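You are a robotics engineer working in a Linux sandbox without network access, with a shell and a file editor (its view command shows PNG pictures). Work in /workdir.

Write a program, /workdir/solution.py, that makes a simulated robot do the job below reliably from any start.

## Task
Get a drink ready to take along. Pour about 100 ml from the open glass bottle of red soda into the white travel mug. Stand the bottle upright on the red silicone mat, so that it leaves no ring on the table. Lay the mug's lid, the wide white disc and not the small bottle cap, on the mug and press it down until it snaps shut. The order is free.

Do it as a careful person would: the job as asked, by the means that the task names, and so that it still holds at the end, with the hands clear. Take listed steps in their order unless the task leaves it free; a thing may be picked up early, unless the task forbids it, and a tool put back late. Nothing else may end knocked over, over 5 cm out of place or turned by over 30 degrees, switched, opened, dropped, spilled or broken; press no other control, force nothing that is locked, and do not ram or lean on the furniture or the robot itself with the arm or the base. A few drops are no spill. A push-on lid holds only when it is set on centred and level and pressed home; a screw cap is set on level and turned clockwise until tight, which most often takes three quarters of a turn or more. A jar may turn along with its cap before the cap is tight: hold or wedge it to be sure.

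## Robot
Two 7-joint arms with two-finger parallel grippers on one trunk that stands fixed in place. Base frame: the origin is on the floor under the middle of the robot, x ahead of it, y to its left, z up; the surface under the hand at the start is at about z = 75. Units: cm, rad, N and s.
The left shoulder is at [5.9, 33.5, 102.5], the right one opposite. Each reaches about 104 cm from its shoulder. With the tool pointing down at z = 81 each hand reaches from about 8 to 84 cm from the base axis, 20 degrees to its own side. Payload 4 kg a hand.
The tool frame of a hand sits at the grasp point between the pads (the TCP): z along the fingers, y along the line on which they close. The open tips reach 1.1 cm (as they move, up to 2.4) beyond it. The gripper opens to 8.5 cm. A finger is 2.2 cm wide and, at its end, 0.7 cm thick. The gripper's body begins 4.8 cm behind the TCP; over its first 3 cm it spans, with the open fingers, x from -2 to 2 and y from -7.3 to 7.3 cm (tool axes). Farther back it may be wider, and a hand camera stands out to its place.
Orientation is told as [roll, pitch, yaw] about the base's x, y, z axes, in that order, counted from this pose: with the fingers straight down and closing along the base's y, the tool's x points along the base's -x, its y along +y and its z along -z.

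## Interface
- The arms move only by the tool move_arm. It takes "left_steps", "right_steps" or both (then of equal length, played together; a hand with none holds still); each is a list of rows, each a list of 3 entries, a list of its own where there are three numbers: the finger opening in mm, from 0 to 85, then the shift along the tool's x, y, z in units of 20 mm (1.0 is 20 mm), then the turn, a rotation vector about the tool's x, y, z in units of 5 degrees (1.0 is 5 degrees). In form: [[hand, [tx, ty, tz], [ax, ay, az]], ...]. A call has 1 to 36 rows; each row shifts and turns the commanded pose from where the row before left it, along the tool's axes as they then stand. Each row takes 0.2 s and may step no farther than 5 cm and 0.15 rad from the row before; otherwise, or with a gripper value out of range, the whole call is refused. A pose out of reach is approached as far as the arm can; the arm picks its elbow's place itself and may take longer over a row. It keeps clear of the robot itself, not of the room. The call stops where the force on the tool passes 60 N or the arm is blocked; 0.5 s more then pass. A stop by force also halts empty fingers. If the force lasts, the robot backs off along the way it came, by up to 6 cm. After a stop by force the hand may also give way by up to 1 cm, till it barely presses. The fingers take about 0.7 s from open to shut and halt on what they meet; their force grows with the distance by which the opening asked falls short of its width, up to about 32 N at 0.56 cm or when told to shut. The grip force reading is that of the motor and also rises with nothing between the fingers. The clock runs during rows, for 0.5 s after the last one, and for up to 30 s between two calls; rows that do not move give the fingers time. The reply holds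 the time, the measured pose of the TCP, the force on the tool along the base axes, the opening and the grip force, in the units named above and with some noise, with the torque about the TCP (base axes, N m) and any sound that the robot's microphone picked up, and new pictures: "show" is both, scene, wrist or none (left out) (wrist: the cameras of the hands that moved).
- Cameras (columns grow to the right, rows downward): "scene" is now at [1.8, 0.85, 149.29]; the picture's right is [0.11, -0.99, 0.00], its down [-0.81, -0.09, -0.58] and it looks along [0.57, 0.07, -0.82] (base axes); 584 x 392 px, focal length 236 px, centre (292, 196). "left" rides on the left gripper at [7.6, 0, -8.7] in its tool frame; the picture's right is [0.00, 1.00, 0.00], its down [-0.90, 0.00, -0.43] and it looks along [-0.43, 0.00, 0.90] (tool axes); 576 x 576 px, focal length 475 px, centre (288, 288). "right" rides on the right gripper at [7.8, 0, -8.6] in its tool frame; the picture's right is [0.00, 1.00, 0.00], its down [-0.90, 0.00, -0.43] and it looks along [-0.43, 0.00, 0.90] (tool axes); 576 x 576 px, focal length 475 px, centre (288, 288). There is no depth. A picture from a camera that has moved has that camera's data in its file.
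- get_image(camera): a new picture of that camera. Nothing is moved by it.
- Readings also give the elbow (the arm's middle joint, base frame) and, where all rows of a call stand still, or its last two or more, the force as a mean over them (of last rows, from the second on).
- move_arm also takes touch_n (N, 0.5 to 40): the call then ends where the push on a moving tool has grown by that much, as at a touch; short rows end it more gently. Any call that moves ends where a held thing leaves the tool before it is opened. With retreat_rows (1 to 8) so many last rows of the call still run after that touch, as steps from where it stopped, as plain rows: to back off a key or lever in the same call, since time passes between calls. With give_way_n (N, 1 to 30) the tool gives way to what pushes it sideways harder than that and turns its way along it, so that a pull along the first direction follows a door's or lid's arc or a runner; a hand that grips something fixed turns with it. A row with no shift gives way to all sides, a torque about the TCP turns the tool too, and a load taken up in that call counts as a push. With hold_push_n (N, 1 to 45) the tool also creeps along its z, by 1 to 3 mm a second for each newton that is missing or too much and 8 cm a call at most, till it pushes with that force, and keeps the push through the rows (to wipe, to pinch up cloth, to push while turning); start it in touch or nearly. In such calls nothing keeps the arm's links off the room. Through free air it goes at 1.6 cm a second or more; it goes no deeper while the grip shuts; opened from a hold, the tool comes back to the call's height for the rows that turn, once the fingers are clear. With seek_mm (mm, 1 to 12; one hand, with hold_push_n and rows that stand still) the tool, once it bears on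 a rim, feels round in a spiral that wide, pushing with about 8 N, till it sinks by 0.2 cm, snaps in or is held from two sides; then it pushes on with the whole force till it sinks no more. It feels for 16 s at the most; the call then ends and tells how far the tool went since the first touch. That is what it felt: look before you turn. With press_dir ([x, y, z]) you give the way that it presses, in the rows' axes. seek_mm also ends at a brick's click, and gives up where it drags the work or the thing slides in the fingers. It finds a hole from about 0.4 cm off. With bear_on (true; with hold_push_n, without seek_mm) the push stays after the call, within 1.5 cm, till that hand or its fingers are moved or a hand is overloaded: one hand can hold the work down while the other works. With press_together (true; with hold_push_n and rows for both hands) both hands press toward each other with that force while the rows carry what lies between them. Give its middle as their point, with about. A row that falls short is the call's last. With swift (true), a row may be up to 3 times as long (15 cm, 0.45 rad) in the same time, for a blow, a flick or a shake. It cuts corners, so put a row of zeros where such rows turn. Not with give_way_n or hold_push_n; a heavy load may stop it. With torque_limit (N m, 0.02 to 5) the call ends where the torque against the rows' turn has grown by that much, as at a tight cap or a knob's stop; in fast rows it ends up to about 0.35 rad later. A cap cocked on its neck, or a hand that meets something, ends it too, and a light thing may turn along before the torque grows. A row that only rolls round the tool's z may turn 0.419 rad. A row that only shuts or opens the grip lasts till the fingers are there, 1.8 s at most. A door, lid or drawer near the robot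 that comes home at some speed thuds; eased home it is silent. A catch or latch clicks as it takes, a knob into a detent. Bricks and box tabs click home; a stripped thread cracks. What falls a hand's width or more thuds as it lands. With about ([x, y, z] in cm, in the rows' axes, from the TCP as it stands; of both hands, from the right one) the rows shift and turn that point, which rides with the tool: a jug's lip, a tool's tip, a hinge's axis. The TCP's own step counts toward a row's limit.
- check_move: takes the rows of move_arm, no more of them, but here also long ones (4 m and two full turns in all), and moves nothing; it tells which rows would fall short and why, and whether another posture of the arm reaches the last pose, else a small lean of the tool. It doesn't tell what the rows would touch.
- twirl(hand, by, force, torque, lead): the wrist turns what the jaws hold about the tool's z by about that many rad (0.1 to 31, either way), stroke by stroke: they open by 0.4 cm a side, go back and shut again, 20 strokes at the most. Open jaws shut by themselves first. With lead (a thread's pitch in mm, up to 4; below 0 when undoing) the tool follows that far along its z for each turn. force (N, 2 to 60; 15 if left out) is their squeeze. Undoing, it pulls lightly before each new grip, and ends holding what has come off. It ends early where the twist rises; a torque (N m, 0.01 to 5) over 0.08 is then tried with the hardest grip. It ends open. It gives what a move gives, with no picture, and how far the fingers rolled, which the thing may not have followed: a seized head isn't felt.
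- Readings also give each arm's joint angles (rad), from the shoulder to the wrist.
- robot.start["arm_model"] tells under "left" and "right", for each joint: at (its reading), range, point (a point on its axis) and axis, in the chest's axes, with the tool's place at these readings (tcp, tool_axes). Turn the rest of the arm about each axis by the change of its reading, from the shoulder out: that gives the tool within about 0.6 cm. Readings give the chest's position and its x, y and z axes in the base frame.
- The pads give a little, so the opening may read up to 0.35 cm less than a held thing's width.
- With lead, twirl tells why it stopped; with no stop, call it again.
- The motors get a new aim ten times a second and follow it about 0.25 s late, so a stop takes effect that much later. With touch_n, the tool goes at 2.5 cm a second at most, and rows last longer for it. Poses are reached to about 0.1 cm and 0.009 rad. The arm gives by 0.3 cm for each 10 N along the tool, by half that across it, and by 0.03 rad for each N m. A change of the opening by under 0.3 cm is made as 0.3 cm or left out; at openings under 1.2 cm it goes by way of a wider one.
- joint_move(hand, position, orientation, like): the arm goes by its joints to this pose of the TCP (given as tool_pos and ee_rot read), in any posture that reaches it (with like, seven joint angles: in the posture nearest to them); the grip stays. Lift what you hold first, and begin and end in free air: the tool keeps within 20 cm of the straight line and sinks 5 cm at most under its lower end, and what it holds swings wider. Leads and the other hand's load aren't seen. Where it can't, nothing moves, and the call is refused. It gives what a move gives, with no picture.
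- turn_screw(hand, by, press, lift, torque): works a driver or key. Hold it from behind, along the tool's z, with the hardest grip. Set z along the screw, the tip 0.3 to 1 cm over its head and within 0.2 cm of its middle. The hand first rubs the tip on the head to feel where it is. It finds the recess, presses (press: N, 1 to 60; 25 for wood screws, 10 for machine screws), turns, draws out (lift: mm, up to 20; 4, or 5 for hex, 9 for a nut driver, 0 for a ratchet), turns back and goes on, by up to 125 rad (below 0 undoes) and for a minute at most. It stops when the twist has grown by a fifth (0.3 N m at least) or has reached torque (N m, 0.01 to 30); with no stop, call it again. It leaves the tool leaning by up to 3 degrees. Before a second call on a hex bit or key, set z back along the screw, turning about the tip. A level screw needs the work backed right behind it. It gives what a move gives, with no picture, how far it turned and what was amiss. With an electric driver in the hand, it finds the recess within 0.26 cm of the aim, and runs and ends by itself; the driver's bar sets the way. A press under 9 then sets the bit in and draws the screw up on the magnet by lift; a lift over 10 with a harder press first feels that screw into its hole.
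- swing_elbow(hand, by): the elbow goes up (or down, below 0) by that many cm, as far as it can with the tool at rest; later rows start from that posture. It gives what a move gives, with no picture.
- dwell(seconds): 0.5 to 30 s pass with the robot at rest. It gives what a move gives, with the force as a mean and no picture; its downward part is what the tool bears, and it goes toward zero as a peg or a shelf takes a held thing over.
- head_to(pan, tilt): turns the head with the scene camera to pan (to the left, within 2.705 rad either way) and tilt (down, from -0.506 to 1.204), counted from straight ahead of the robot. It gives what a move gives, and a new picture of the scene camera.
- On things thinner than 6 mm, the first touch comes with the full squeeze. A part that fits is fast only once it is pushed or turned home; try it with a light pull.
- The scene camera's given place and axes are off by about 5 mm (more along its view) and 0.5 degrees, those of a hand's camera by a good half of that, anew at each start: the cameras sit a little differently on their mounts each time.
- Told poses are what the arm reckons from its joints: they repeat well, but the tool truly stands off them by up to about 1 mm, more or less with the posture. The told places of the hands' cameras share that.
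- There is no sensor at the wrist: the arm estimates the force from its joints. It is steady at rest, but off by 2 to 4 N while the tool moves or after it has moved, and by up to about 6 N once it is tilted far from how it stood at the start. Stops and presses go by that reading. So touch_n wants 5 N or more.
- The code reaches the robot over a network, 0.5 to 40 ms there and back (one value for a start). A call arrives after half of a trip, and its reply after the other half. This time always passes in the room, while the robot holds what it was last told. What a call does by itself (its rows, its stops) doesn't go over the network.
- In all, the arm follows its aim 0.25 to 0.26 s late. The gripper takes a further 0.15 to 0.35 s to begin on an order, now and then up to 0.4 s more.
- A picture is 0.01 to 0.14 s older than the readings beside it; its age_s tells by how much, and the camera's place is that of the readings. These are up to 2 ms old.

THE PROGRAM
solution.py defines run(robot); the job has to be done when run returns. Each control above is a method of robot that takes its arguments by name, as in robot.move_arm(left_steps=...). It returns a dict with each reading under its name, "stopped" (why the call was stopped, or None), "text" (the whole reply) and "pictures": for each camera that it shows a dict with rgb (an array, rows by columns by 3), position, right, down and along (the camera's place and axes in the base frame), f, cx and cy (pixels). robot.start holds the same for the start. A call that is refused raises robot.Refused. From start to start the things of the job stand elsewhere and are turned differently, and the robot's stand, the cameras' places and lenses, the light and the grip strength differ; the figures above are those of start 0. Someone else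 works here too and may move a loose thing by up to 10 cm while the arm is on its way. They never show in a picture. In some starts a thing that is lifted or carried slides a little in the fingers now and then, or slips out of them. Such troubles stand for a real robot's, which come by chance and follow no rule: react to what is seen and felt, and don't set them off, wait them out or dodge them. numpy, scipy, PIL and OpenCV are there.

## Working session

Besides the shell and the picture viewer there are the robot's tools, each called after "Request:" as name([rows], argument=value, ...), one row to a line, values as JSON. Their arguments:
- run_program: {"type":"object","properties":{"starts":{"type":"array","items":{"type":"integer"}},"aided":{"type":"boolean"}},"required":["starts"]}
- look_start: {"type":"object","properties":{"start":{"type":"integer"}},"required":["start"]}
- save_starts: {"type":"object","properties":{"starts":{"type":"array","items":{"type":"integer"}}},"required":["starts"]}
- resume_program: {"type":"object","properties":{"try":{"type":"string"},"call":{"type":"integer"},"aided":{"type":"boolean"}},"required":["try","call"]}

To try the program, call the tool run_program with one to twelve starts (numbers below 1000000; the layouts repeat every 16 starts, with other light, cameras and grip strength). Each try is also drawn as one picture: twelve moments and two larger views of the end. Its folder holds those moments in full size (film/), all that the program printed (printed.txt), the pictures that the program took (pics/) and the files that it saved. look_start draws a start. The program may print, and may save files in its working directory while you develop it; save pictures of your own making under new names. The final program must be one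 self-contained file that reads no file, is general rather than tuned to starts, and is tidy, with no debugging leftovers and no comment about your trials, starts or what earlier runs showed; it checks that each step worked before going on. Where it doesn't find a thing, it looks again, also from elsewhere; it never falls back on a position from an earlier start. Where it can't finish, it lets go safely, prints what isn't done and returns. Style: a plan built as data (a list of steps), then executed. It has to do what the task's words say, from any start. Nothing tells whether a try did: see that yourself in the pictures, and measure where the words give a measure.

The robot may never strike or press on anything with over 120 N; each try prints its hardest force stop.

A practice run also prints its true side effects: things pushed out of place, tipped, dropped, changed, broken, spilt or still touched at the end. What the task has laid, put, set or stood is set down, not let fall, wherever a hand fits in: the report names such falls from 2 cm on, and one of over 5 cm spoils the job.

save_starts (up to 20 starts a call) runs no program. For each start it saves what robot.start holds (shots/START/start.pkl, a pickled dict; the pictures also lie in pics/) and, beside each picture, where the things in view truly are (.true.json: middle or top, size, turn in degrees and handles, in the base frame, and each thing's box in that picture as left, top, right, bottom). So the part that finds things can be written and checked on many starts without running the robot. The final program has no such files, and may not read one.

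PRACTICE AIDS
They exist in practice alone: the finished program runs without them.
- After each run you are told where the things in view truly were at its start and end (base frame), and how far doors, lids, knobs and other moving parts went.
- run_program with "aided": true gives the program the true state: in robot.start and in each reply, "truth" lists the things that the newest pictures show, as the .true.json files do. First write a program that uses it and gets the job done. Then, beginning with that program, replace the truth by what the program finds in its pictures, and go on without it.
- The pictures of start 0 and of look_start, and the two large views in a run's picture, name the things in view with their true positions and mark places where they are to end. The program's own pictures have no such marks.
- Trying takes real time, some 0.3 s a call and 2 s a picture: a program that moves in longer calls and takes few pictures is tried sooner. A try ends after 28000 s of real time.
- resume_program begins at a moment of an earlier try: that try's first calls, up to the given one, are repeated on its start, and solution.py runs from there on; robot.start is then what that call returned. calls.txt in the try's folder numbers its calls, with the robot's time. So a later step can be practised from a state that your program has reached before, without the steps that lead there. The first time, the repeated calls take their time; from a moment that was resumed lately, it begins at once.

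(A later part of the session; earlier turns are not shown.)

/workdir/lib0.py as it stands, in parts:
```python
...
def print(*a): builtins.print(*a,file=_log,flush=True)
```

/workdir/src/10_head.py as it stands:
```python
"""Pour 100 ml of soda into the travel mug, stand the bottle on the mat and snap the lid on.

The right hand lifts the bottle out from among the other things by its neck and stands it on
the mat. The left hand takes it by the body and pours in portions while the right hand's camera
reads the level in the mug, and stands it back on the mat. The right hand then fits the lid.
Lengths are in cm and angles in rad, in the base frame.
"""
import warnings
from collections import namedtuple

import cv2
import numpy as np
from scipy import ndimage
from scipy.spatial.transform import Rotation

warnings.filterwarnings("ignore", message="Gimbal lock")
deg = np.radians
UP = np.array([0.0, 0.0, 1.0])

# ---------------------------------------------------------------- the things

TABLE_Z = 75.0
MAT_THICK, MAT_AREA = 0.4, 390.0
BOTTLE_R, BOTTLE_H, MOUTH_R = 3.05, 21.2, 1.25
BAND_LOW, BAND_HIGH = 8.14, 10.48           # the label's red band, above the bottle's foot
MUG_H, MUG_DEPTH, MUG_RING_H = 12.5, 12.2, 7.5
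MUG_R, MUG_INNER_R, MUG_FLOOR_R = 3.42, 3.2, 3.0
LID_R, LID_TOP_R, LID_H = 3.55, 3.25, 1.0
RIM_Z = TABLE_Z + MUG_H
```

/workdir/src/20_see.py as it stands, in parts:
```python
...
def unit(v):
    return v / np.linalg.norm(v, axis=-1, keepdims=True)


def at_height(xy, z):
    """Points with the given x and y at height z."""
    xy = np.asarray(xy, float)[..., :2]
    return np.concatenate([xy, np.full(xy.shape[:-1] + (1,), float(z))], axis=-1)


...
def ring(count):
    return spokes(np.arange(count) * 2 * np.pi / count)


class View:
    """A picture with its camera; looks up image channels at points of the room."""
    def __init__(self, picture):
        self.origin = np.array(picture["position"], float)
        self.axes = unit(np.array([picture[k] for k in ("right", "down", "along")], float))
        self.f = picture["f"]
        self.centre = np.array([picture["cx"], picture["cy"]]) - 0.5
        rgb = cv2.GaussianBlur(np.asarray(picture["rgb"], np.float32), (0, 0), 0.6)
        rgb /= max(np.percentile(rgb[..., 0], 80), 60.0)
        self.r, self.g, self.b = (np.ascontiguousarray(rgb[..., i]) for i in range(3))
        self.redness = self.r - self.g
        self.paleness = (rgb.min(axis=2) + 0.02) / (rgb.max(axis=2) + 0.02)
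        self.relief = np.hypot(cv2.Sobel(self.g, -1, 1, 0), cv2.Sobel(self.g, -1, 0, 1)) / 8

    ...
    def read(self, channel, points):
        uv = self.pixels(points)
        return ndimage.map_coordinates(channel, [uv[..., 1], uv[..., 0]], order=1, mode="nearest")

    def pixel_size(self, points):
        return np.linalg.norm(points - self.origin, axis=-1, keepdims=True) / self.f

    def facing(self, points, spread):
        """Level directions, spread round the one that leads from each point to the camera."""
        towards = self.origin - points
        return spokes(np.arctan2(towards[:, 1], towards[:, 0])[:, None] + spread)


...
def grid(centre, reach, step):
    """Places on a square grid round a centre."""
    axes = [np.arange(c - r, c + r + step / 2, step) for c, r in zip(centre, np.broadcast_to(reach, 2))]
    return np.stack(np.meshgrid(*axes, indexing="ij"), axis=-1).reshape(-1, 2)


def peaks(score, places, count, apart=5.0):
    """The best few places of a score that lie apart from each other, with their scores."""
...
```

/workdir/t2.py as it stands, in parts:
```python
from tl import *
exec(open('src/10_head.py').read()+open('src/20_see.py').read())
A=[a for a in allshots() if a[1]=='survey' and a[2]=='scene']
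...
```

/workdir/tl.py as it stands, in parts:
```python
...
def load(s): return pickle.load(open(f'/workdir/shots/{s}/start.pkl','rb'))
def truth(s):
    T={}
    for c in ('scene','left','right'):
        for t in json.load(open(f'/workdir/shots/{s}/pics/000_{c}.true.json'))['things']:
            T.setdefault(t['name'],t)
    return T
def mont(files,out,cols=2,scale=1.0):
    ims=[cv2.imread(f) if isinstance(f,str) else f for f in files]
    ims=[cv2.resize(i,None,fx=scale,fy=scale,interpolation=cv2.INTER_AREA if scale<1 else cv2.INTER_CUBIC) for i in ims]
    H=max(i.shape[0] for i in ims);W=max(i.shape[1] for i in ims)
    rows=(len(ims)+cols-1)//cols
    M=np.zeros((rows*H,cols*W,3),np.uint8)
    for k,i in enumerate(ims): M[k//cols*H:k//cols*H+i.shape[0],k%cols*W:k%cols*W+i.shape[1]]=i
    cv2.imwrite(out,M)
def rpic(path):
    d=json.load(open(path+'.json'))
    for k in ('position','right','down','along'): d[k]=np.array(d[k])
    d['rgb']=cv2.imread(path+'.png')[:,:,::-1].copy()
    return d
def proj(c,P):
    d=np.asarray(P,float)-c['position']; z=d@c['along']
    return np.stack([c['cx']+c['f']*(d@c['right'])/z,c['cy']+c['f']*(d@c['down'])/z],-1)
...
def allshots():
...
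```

View /tmp/a.png

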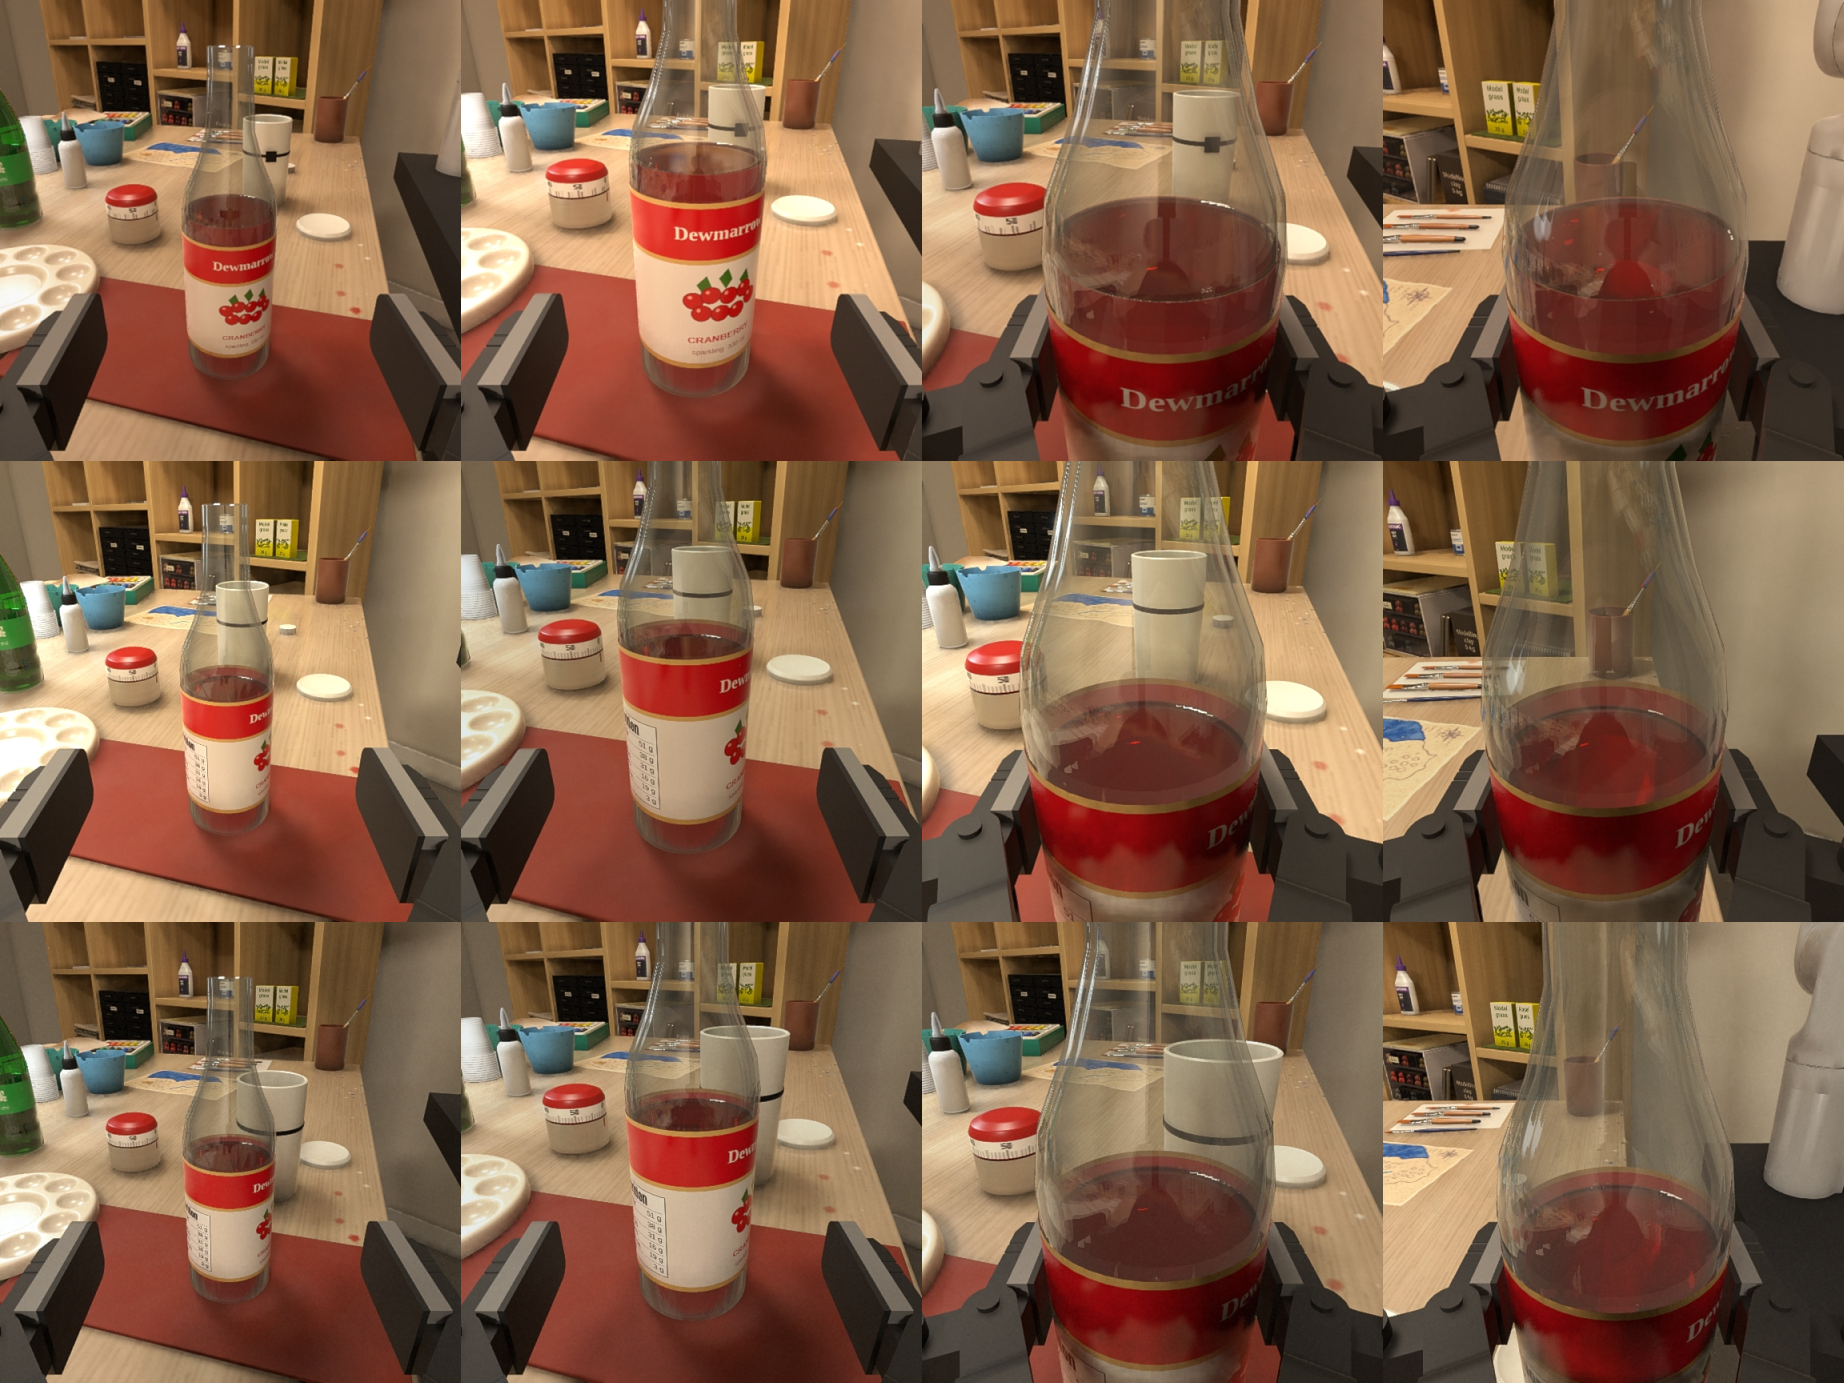

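```bash
cd /workdir && cat > src/25_fit.py <<'E'


def rim_outline(view, centres, gap):
    """The strength of the rim's inner edge, for rims with these centres."""
    out = ring(48)
    light, dark = (view.read(view.g, centres[:, None] + out * (MUG_INNER_R + g)) for g in (gap, -gap))
    return np.tanh((light - dark) / (light + dark + 0.1) / 0.2).mean(axis=1)


def lid_outline(view, centres, gap):
    """The strength of the edge of the lid's top face, less that of any edge just inside it."""
    out = ring(48)
    outer, inner, face = (view.read(view.g, centres[:, None] + out * r)
                          for r in (LID_TOP_R + gap, LID_TOP_R - gap, LID_TOP_R - gap - 0.35))
    return (np.tanh(np.abs(outer - inner) / 0.08) - 0.7 * np.tanh(np.abs(inner - face) / 0.15)).mean(axis=1)


def band_outline(view, feet, gap):
    """The strength of the red band's four edges, for bottles with these foot centres."""
    def step(inside, outside):
        change = view.read(view.purity, feet[:, None] + inside) - view.read(view.purity, feet[:, None] + outside)
        return np.tanh(change / 0.3).mean(axis=1)

    wall = BOTTLE_R * view.facing(feet, deg(np.linspace(-65, 65, 13)))
    rise = 1.5 * gap
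    top = step(wall + UP * (BAND_HIGH - rise), wall + UP * (BAND_HIGH + rise))
    bottom = step(wall + UP * (BAND_LOW + rise), wall + UP * (BAND_LOW - rise))
    grazing = np.arccos(BOTTLE_R / np.linalg.norm(view.origin[:2] - feet[0, :2]))
    flank = view.facing(feet, np.repeat([-grazing, grazing], 4))
    heights = UP * np.tile(np.linspace(BAND_LOW + 0.4, BAND_HIGH - 0.4, 4), 2)[:, None]
    sides = step(flank * (BOTTLE_R - gap) + heights, flank * (BOTTLE_R + gap) + heights)
    return (top + bottom + sides) / 3


def fit(view, outline, guess, reach=0.7, lift=0.0):
    """Searches round a guess, ever finer, for the point whose outline shows best.

    The search runs across and along the line of sight to the outline, which lies at
    the height lift above the point. Returns the point and the outline's strength.
    """
    sight = unit(guess + UP * lift - view.origin)
    across = unit(np.cross(sight, view.axes[1]))
    axes = np.array([across, np.cross(sight, across), 3 * sight])
    pixel = float(view.pixel_size(guess + UP * lift)[0])
    for step, span in ((0.12, (reach, reach, 0.6)), (0.04, 0.16), (0.012, 0.048)):
        points = guess + grid(np.zeros(3), span, step) @ axes
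        strength = outline(view, points, max(step, 1.2 * pixel))
        guess = points[strength.argmax()]
    return guess, float(strength.max())
E
python - <<'E'
s=open('src/20_see.py').read()
s=s.replace("        self.paleness =","        self.purity = self.redness / (self.r + self.g + 0.05)\n        self.paleness =")
s=s.replace('''    axes = [np.arange(c - r, c + r + step / 2, step) for c, r in zip(centre, np.broadcast_to(reach, 2))]
    return np.stack(np.meshgrid(*axes, indexing="ij"), axis=-1).reshape(-1, 2)''','''    size = len(centre)
    axes = [np.arange(c - r, c + r + step / 2, step) for c, r in zip(centre, np.broadcast_to(reach, size))]
    return np.stack(np.meshgrid(*axes, indexing="ij"), axis=-1).reshape(-1, size)''')
open('src/20_see.py','w').write(s)
E
cat > t3.py <<'E'
from tl import *
import time
exec(open('src/10_head.py').read()+open('src/20_see.py').read()+open('src/25_fit.py').read())
np.set_printoptions(precision=2,suppress=True)
for want,n,sc,ol,z,lift in (('mug','mug',rim_score,rim_outline,87.5,0),('lid','lid',lid_score,lid_outline,76,0),('bottle','bottle',bottle_score,band_outline,75,9.3),('bottle2','bottle',bottle_score,band_outline,75,9.3)):
  print(want)
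  for s,tag,k,p,tr in allshots():
    if tag!=want: continue
    v=View(p); t=time.time()
    P=peaks(lambda xy:sc(v,xy),grid(tr[n]+[.33,-.27],13,0.2),3,4)
    out=f'{s:3d} '
    for q,w in P:
        c,st=fit(v,ol,at_height(q,z),lift=lift)
        out+=f'| {w:.2f} {st:.2f} {c-np.r_[tr[n],z]}'.ljust(38)
    print(out,round(time.time()-t,1))
E
python t3.py
```

```text
mug
  7 | 0.93 0.74 [ 0.2  -0.27 -0.15]       | 0.43 0.37 [  7.89 -11.91  -1.21]    | 0.31 0.22 [10.54  5.82 -1.23]        0.2
  8 | 0.92 0.79 [ 0.24  0.32 -0.63]       | 0.33 0.24 [12.55 11.69  0.36]       | 0.29 0.19 [-3.49 -1.66 -1.69]        0.2
  9 | 0.95 0.75 [-0.14  0.12 -0.22]       | 0.46 0.35 [13.29  0.16 -0.77]       | 0.32 0.23 [13.19  6.57 -0.11]        0.2
 10 | 0.99 0.81 [-0.14  0.14 -0.55]       | 0.25 0.18 [-9.52 -3.67 -0.03]       | 0.21 0.14 [-2.7  -1.78 -1.54]        0.2
 11 | 0.94 0.76 [-0.19  0.14 -0.52]       | 0.31 0.25 [ 7.4   3.9  -0.02]       | 0.26 0.17 [-3.61 -2.39 -1.11]        0.2
 12 | 0.90 0.75 [ 0.22 -0.29  0.01]       | 0.32 0.27 [12.03 -2.22 -1.91]       | 0.23 0.15 [-2.35 -3.46 -1.25]        0.2
 13 | 0.94 0.86 [-0.09 -0.19  0.18]       | 0.39 0.33 [14.71  2.91 -0.94]       | 0.33 0.22 [10.83  1.52 -1.5 ]        0.2
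 14 | 0.95 0.81 [-0.18  0.12 -0.48]       | 0.40 0.38 [13.77  0.04 -0.29]       | 0.36 0.34 [ 8.93 14.04 -1.66]        0.2
 15 | 0.77 0.87 [0.29 0.08 0.54]          | 0.40 0.22 [10.87 -6.35 -0.45]       | 0.35 0.22 [-3.32 -2.08 -2.21]        0.2
 16 | 0.71 0.79 [ 0.4   0.36 -0.77]       | 0.29 0.23 [ 4.    6.95 -2.06]       | 0.28 0.22 [ 8.09 -6.92  0.45]        0.2
 20 | 0.90 0.82 [-0.34  0.32  0.2 ]       | 0.35 0.29 [8.4  5.34 0.33]          | 0.32 0.23 [-8.79  2.6  -1.11]        0.2
 22 | 0.98 0.83 [-0.26  0.1   0.07]       | 0.33 0.29 [13.63 -3.92 -1.99]       | 0.24 0.19 [ 5.8   5.42 -0.34]        0.2
lid
  7 | 0.81 0.83 [ 0.32 -0.18  0.12]       | 0.48 0.17 [  4.95 -11.49   2.14]    | 0.34 0.33 [-3.36  4.95  1.18]        0.4
  8 | 0.92 0.23 [  6.01 -11.63  -2.01]    | 0.84 0.80 [ 0.09  0.36 -0.11]       | 0.33 0.31 [-3.57  5.48  0.88]        0.4
  9 | 0.92 0.23 [  4.92 -10.41  -0.12]    | 0.81 0.78 [-0.13  0.13  0.29]       | 0.34 0.31 [-3.87  5.25  1.35]        0.4
 10 | 0.65 0.77 [-0.14 -0.03 -0.06]       | 0.36 0.33 [-3.81  5.19  0.77]       | 0.32 0.25 [ 4.6  -4.59  0.09]        0.4
 11 | 0.92 0.28 [  5.2  -11.18  -1.32]    | 0.85 0.74 [-0.22  0.12 -0.28]       | 0.30 0.20 [ 4.61 -4.58 -1.46]        0.4
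 12 | 0.90 0.30 [  6.48 -12.02  -2.32]    | 0.71 0.75 [ 0.3  -0.35  0.38]       | 0.25 0.21 [ 4.44 -5.5   1.13]        0.5
 13 | 0.72 0.74 [ 0.03 -0.3   0.6 ]       | 0.31 0.33 [-3.64  4.91  1.41]       | 0.29 0.23 [ 4.01 -5.61  0.65]        0.5
 14 | 0.70 0.72 [-0.24  0.01  0.1 ]       | 0.29 0.22 [10.88 -5.94 -0.6 ]       | 0.28 0.32 [-3.93  5.1   1.17]        0.4
 15 | 0.89 0.27 [  5.94 -11.91  -0.29]    | 0.74 0.73 [0.16 0.08 0.64]          | 0.32 0.34 [-3.54  5.24  1.64]        0.5
 16 | 0.87 0.26 [  6.76 -12.03  -1.5 ]    | 0.81 0.76 [ 0.31  0.09 -0.46]       | 0.35 0.31 [-3.42  5.13  0.79]        0.5
 20 | 0.86 0.30 [  6.92 -11.97  -2.22]    | 0.74 0.73 [-0.3   0.2   0.72]       | 0.27 0.32 [-3.97  5.29  1.76]        0.4
 22 | 0.90 0.32 [  6.75 -12.25  -0.97]    | 0.67 0.73 [-0.16  0.22 -0.26]       | 0.32 0.34 [-3.85  5.22  1.23]        0.4
bottle
  7 | 0.70 0.40 [ 0.17 -0.33 -0.05]       | 0.12 0.03 [ 4.21 -9.04  1.9 ]       | 0.11 0.10 [-8.28  9.88  1.39]        0.1
  8 | 0.63 0.34 [ 0.36  0.41 -0.45]       | 0.27 0.29 [-12.2   10.88  -2.29]    | 0.17 0.09 [ 8.36 11.15 -0.55]        0.1
  9 | 0.70 0.32 [ 0.03  0.36 -0.77]       | 0.25 0.29 [-9.26  9.52 -2.27]       | 0.16 0.11 [ 8.36 11.21  1.01]        0.1
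 10 | 0.64 0.37 [-0.04  0.28 -0.64]       | 0.49 0.26 [-3.33 13.85 -2.15]       | 0.07 0.06 [-0.84 10.56  1.95]        0.1
 11 | 0.61 0.34 [ 0.03  0.21 -0.65]       | 0.08 0.04 [12.78 -4.03 -0.91]       | 0.08 0.05 [13.46 -7.7  -0.85]        0.1
 12 | 0.52 0.27 [-0.01 -0.36 -0.09]       | 0.16 0.09 [ -1.6  -13.29  -1.65]    | 0.09 0.05 [10.31 -3.08  0.59]        0.1
 13 | 0.71 0.48 [-0.11 -0.23 -0.05]       | 0.29 0.30 [-7.38 14.82 -1.48]       | 0.14 0.19 [13.27 12.96 -1.3 ]        0.1
 14 | 0.60 0.36 [-0.14  0.17 -0.46]       | 0.06 0.05 [-2.12 12.29  2.48]       | 0.04 0.04 [ 0.76 -3.06 -1.03]        0.1
 15 | 0.85 0.69 [-0.16 -0.25  0.47]       | 0.19 0.16 [ 3.61 -3.63  0.34]       | 0.15 0.08 [-3.37  1.22  0.79]        0.1
 16 | 0.75 0.67 [ 0.66  0.24 -0.41]       | 0.18 0.15 [ 4.26 -3.22 -0.38]       | 0.15 0.08 [-3.4   2.14  0.32]        0.1
 20 | 0.62 0.36 [-0.43  0.22  0.33]       | 0.06 0.10 [ 4.47 10.09  1.18]       | 0.05 0.02 [10.4  -0.65 -1.34]        0.1
 22 | 0.59 0.38 [-0.39  0.14  0.06]       | 0.43 0.33 [-11.25  12.44  -2.18]    | 0.17 0.18 [7.63 8.25 0.04]           0.1
bottle2
  7 | 0.58 0.28 [ 0.01 -0.37  0.04]       | 0.13 0.03 [ 6.38 -7.93 -1.96]       | 0.09 0.05 [12.08 -8.21  1.14]        0.1
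  8 | 0.48 0.26 [ 0.29  0.49 -0.14]       | 0.18 0.09 [ 7.05 10.02  1.46]       | 0.10 0.14 [2.66 9.46 1.93]           0.1
  9 | 0.53 0.22 [-0.09  0.03  0.1 ]       | 0.21 0.28 [-8.91  9.58 -2.35]       | 0.15 0.09 [ 8.51 10.99  1.36]        0.1
 10 | 0.56 0.22 [-3.11 13.96 -2.18]       | 0.52 0.24 [-0.1  0.1 -0.2]          | 0.11 0.09 [ 0.04 10.94  1.79]        0.1
 11 | 0.52 0.22 [-0.26  0.16  0.04]       | 0.08 0.04 [12.   -8.52  0.51]       | 0.06 0.04 [-1.35 -4.69  0.69]        0.1
 12 | 0.39 0.17 [-0.14 -0.43  0.23]       | 0.08 0.05 [12.14 -6.34 -2.09]       | 0.08 0.04 [10.61 -1.98  0.13]        0.1
 13 | 0.58 0.32 [-0.37 -0.41  0.3 ]       | 0.13 0.06 [-6.6  11.2   1.22]       | 0.09 0.19 [10.86 10.31  0.8 ]        0.1
 14 | 0.54 0.26 [-0.25  0.07 -0.07]       | 0.06 0.03 [-0.03 13.34 -1.06]       | 0.03 0.02 [11.95  0.93  2.03]        0.1
 15 | 0.13 0.11 [ 2.73 -3.29  1.4 ]       | 0.09 0.06 [ 3.91 -8.66  0.78]       | 0.09 0.07 [12.46 -0.58 -0.26]        0.1
 16 | 0.13 0.06 [12.03 -0.57 -0.31]       | 0.10 0.13 [ 2.63 -2.98  1.35]       | 0.09 0.12 [ 9.29 -6.71 -1.62]        0.1
 20 | 0.51 0.24 [-0.53  0.13  0.57]       | 0.07 0.09 [ 5.19 11.17 -0.16]       | 0.05 0.04 [-0.37 12.82  0.98]        0.1
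 22 | 0.46 0.28 [-0.43  0.13  0.47]       | 0.17 0.18 [ 9.34 10.31 -2.09]       | 0.12 0.16 [ 6.81 14.04 -2.16]        0.1
```

```bash
cd /workdir && python -c "
from tl import *
A=allshots()
ims=[]
for s in (9,10,12,15,16,22):
  for a in A:
    if a[0]==s and a[1].startswith('bottle'): ims.append(cv2.cvtColor(a[3]['rgb'],cv2.COLOR_RGB2BGR))
mont(ims,'/tmp/a.png',4,0.8)
"
```

```text
(no output)
```

View /tmp/a.png

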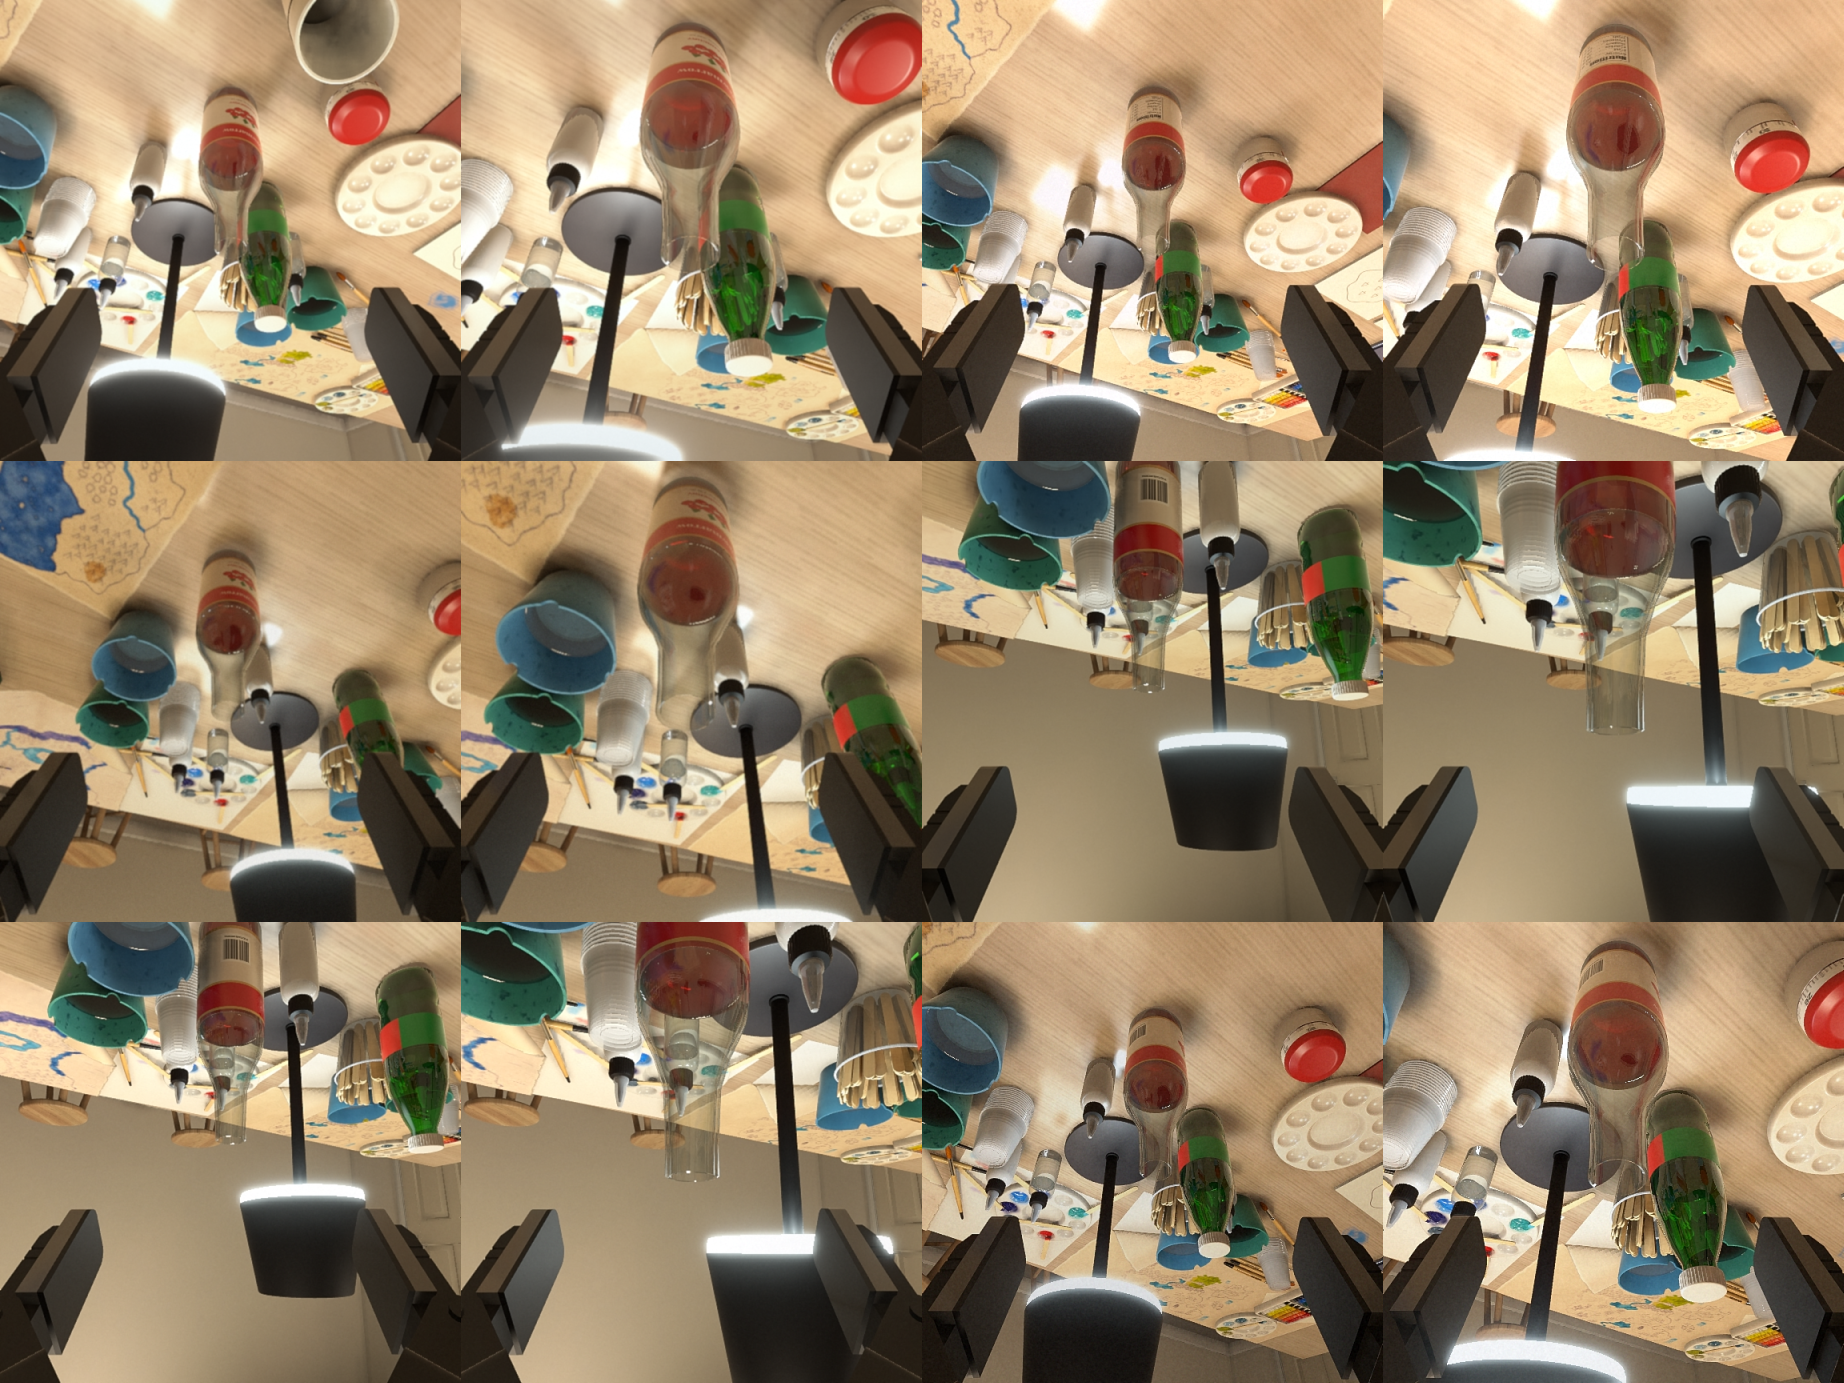

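```bash
cd /workdir && python -c "
from tl import *
import glob
F=sorted(glob.glob('runs/005_start1/pics/*right.png'))
print(len(F),[f[-13:-10] for f in F])
ims=[]
for f in F[-21:]:
    p=rpic(f[:-4]); u,v=proj(p,[54,-7.2,87.5]).astype(int)
    ims.append(cv2.resize(p['rgb'][v-80:v+80,u-80:u+80,::-1],None,fx=1.7,fy=1.7))
mont(ims,'/tmp/a.png',7)
"; cat runs/005_start1/printed.txt | cut -c1-60 | tr '\n' ';' | cut -c1-3000
```

```text
19 ['106', '109', '113', '117', '122', '124', '129', '135', '140', '146', '151', '157', '159', '163', '168', '172', '176', '181', '185']
```

View /tmp/a.png

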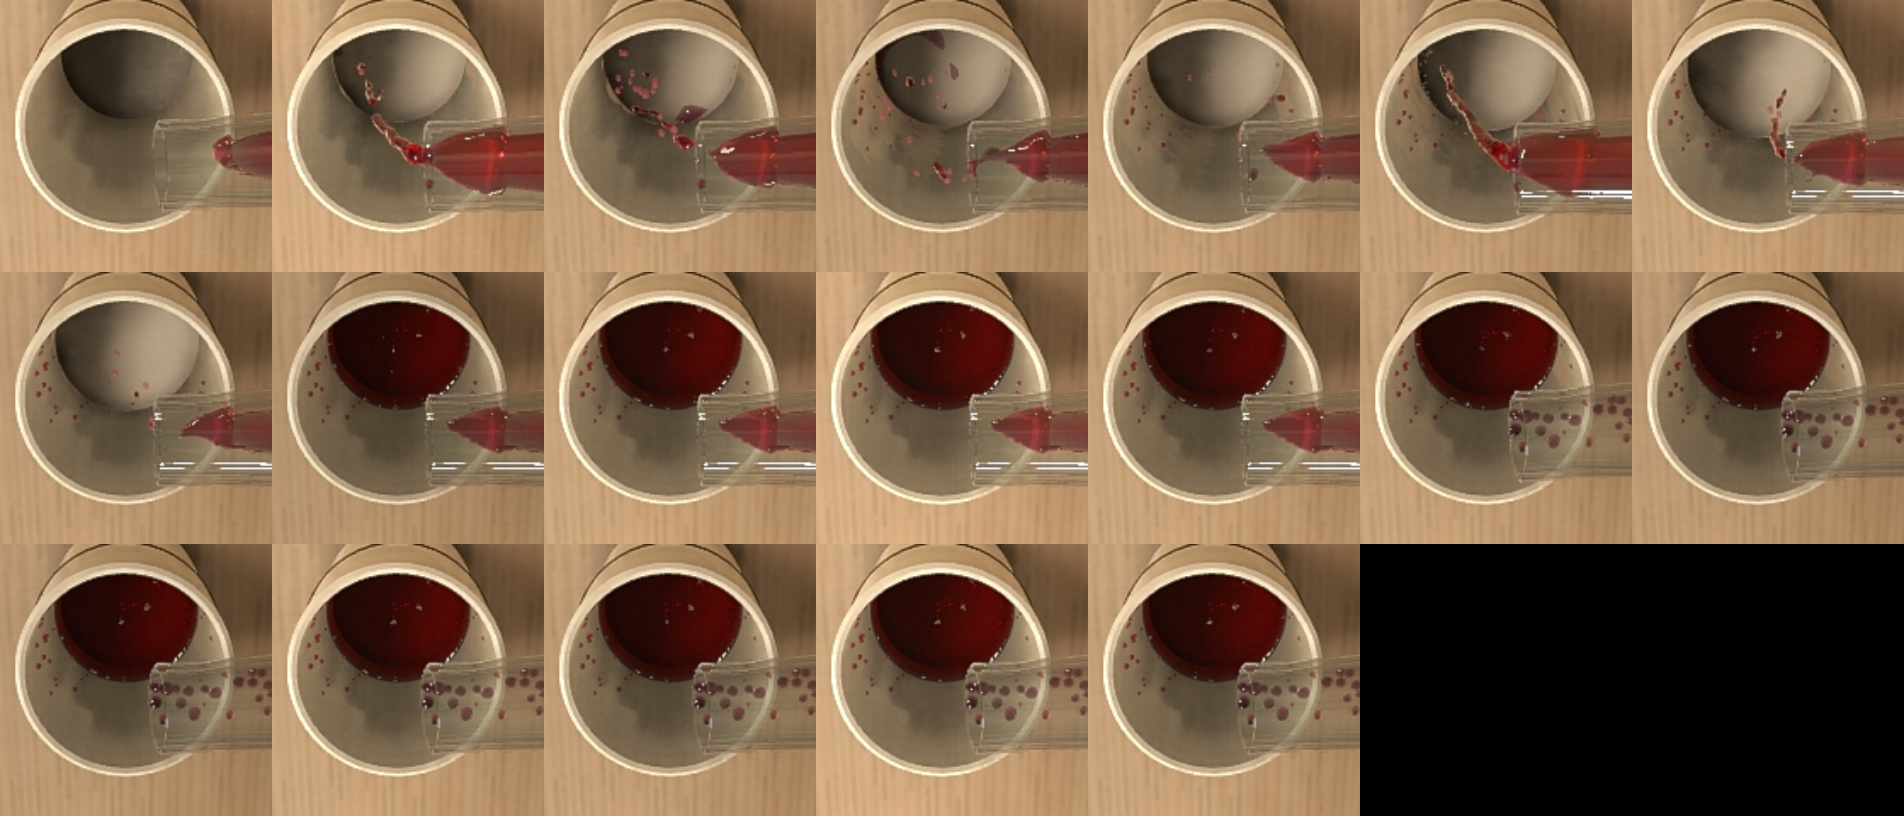

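```bash
cd /workdir && python -c "
from tl import *
np.set_printoptions(precision=1,suppress=True)
for s in range(16):
    T=truth(s); m=np.array(T['silicone iron rest']['centre'][:2]); M=np.array(T['white travel mug']['centre'][:2]); B=np.array(T['cranberry soda bottle']['centre'][:2])
    print(s,'mat',m,'mug',M,'rel',M-m,'bottle',B,'rel',B-m,'mug-lid %.1f'%np.linalg.norm(M-m-[-8,-25]),'mug-green %.1f'%np.linalg.norm(M-m-[32.3,-16.4]),'mug-timer %.1f'%np.linalg.norm(M-m-[15,-17]),'b-green %.1f'%np.linalg.norm(B-m-[32.3,-16.4]),'b-mug %.1f'%np.linalg.norm(B-M), 'b-lamp %.1f'%np.linalg.norm(B-m-[44.9,-22.3]))
"; cat runs/003_start1/calls.txt | head -3; python - <<'E'
import pickle
s=pickle.load(open('/workdir/shots/0/start.pkl','rb'))
print([k for k in s]); print(s['arm_model']['right']['range'],s['arm_model']['left']['range'])
E
```

```text
0 mat [55. 25.] mug [56.2 13.7] rel [  1.2 -11.3] bottle [ 92.3 -12.3] rel [ 37.3 -37.3] mug-lid 16.5 mug-green 31.5 mug-timer 14.9 b-green 21.5 b-mug 44.5 b-lamp 16.8
1 mat [50. 30.] mug [54.  -7.2] rel [  4.  -37.2] bottle [70.5  4.9] rel [ 20.5 -25.1] mug-lid 17.1 mug-green 35.1 mug-timer 23.0 b-green 14.7 b-mug 20.5 b-lamp 24.6
2 mat [45. 15.] mug [ 48.3 -25. ] rel [  3.3 -40. ] bottle [ 64.1 -26.6] rel [ 19.1 -41.6] mug-lid 18.8 mug-green 37.4 mug-timer 25.8 b-green 28.4 b-mug 15.9 b-lamp 32.2
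3 mat [40. 30.] mug [41.4 -3.1] rel [  1.4 -33.1] bottle [55.5 -6.4] rel [ 15.5 -36.4] mug-lid 12.4 mug-green 35.1 mug-timer 21.1 b-green 26.1 b-mug 14.5 b-lamp 32.6
4 mat [45. 20.] mug [68.4 -2.9] rel [ 23.4 -22.9] bottle [ 62.5 -13.8] rel [ 17.5 -33.8] mug-lid 31.5 mug-green 11.0 mug-timer 10.3 b-green 22.8 b-mug 12.4 b-lamp 29.7
5 mat [50. 15.] mug [ 53.8 -13. ] rel [  3.8 -28. ] bottle [ 75.5 -10.9] rel [ 25.5 -25.9] mug-lid 12.2 mug-green 30.8 mug-timer 15.7 b-green 11.7 b-mug 21.8 b-lamp 19.7
6 mat [45. 20.] mug [42.7  5. ] rel [ -2.3 -15. ] bottle [70.7 -9.9] rel [ 25.7 -29.9] mug-lid 11.5 mug-green 34.6 mug-timer 17.4 b-green 15.0 b-mug 31.7 b-lamp 20.6
7 mat [45. 15.] mug [ 59.8 -11.3] rel [ 14.8 -26.3] bottle [ 67.5 -22.9] rel [ 22.5 -37.9] mug-lid 22.8 mug-green 20.1 mug-timer 9.3 b-green 23.6 b-mug 13.9 b-lamp 27.3
8 mat [45. 15.] mug [ 54.  -20.3] rel [  9.  -35.3] bottle [ 72.4 -13.1] rel [ 27.4 -28.1] mug-lid 19.9 mug-green 30.0 mug-timer 19.3 b-green 12.7 b-mug 19.8 b-lamp 18.4
9 mat [50. 10.] mug [ 59.2 -17.1] rel [  9.2 -27.1] bottle [ 73.8 -16.9] rel [ 23.8 -26.9] mug-lid 17.3 mug-green 25.5 mug-timer 11.6 b-green 13.5 b-mug 14.6 b-lamp 21.6
10 mat [45. 15.] mug [ 35.4 -20.9] rel [ -9.6 -35.9] bottle [ 62.7 -16.6] rel [ 17.7 -31.6] mug-lid 11.0 mug-green 46.2 mug-timer 31.0 b-green 21.1 b-mug 27.6 b-lamp 28.7
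11 mat [45. 10.] mug [ 48.4 -13.3] rel [  3.4 -23.3] bottle [ 67.5 -27.9] rel [ 22.5 -37.9] mug-lid 11.5 mug-green 29.7 mug-timer 13.2 b-green 23.6 b-mug 24.0 b-lamp 27.3
12 mat [45. 15.] mug [44.2 -1. ] rel [ -0.8 -16. ] bottle [ 70.  -25.5] rel [ 25.  -40.5] mug-lid 11.5 mug-green 33.1 mug-timer 15.8 b-green 25.2 b-mug 35.6 b-lamp 27.0
13 mat [55. 30.] mug [59.9 -7.5] rel [  4.9 -37.5] bottle [76.7 -3.5] rel [ 21.7 -33.5] mug-lid 18.0 mug-green 34.6 mug-timer 22.9 b-green 20.1 b-mug 17.3 b-lamp 25.8
14 mat [55. 20.] mug [ 56.2 -15.2] rel [  1.2 -35.2] bottle [ 73.1 -13.9] rel [ 18.1 -33.9] mug-lid 13.7 mug-green 36.3 mug-timer 22.8 b-green 22.5 b-mug 16.9 b-lamp 29.2
15 mat [55. 25.] mug [ 73.  -15.1] rel [ 18.  -40.1] bottle [ 92.3 -12.3] rel [ 37.3 -37.3] mug-lid 30.1 mug-green 27.7 mug-timer 23.3 b-green 21.5 b-mug 19.5 b-lamp 16.8
1 16.1 s joint_move
2 31.2 s joint_move
3 32.4 s head_to
['stopped', 'text', 'clock', 'left_tool_pos', 'left_ee_rot', 'left_force', 'left_ft_torque', 'left_width', 'left_grip_force', 'left_joint angles', 'left_elbow', 'right_tool_pos', 'right_ee_rot', 'right_force', 'right_ft_torque', 'right_width', 'right_grip_force', 'right_joint angles', 'right_elbow', 'chest position', 'chest axes', 'head pan, tilt', 'pictures', 'arm_model']
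[[-3.05433, 3.05433], [-2.19911, 2.19911], [-3.05433, 3.05433], [0.03491, 2.53073], [-3.05433, 3.05433], [-2.04204, 2.04204], [-3.05433, 3.05433]] [[-3.05433, 3.05433], [-2.19911, 2.19911], [-3.05433, 3.05433], [0.03491, 2.53073], [-3.05433, 3.05433], [-2.04204, 2.04204], [-3.05433, 3.05433]]
```

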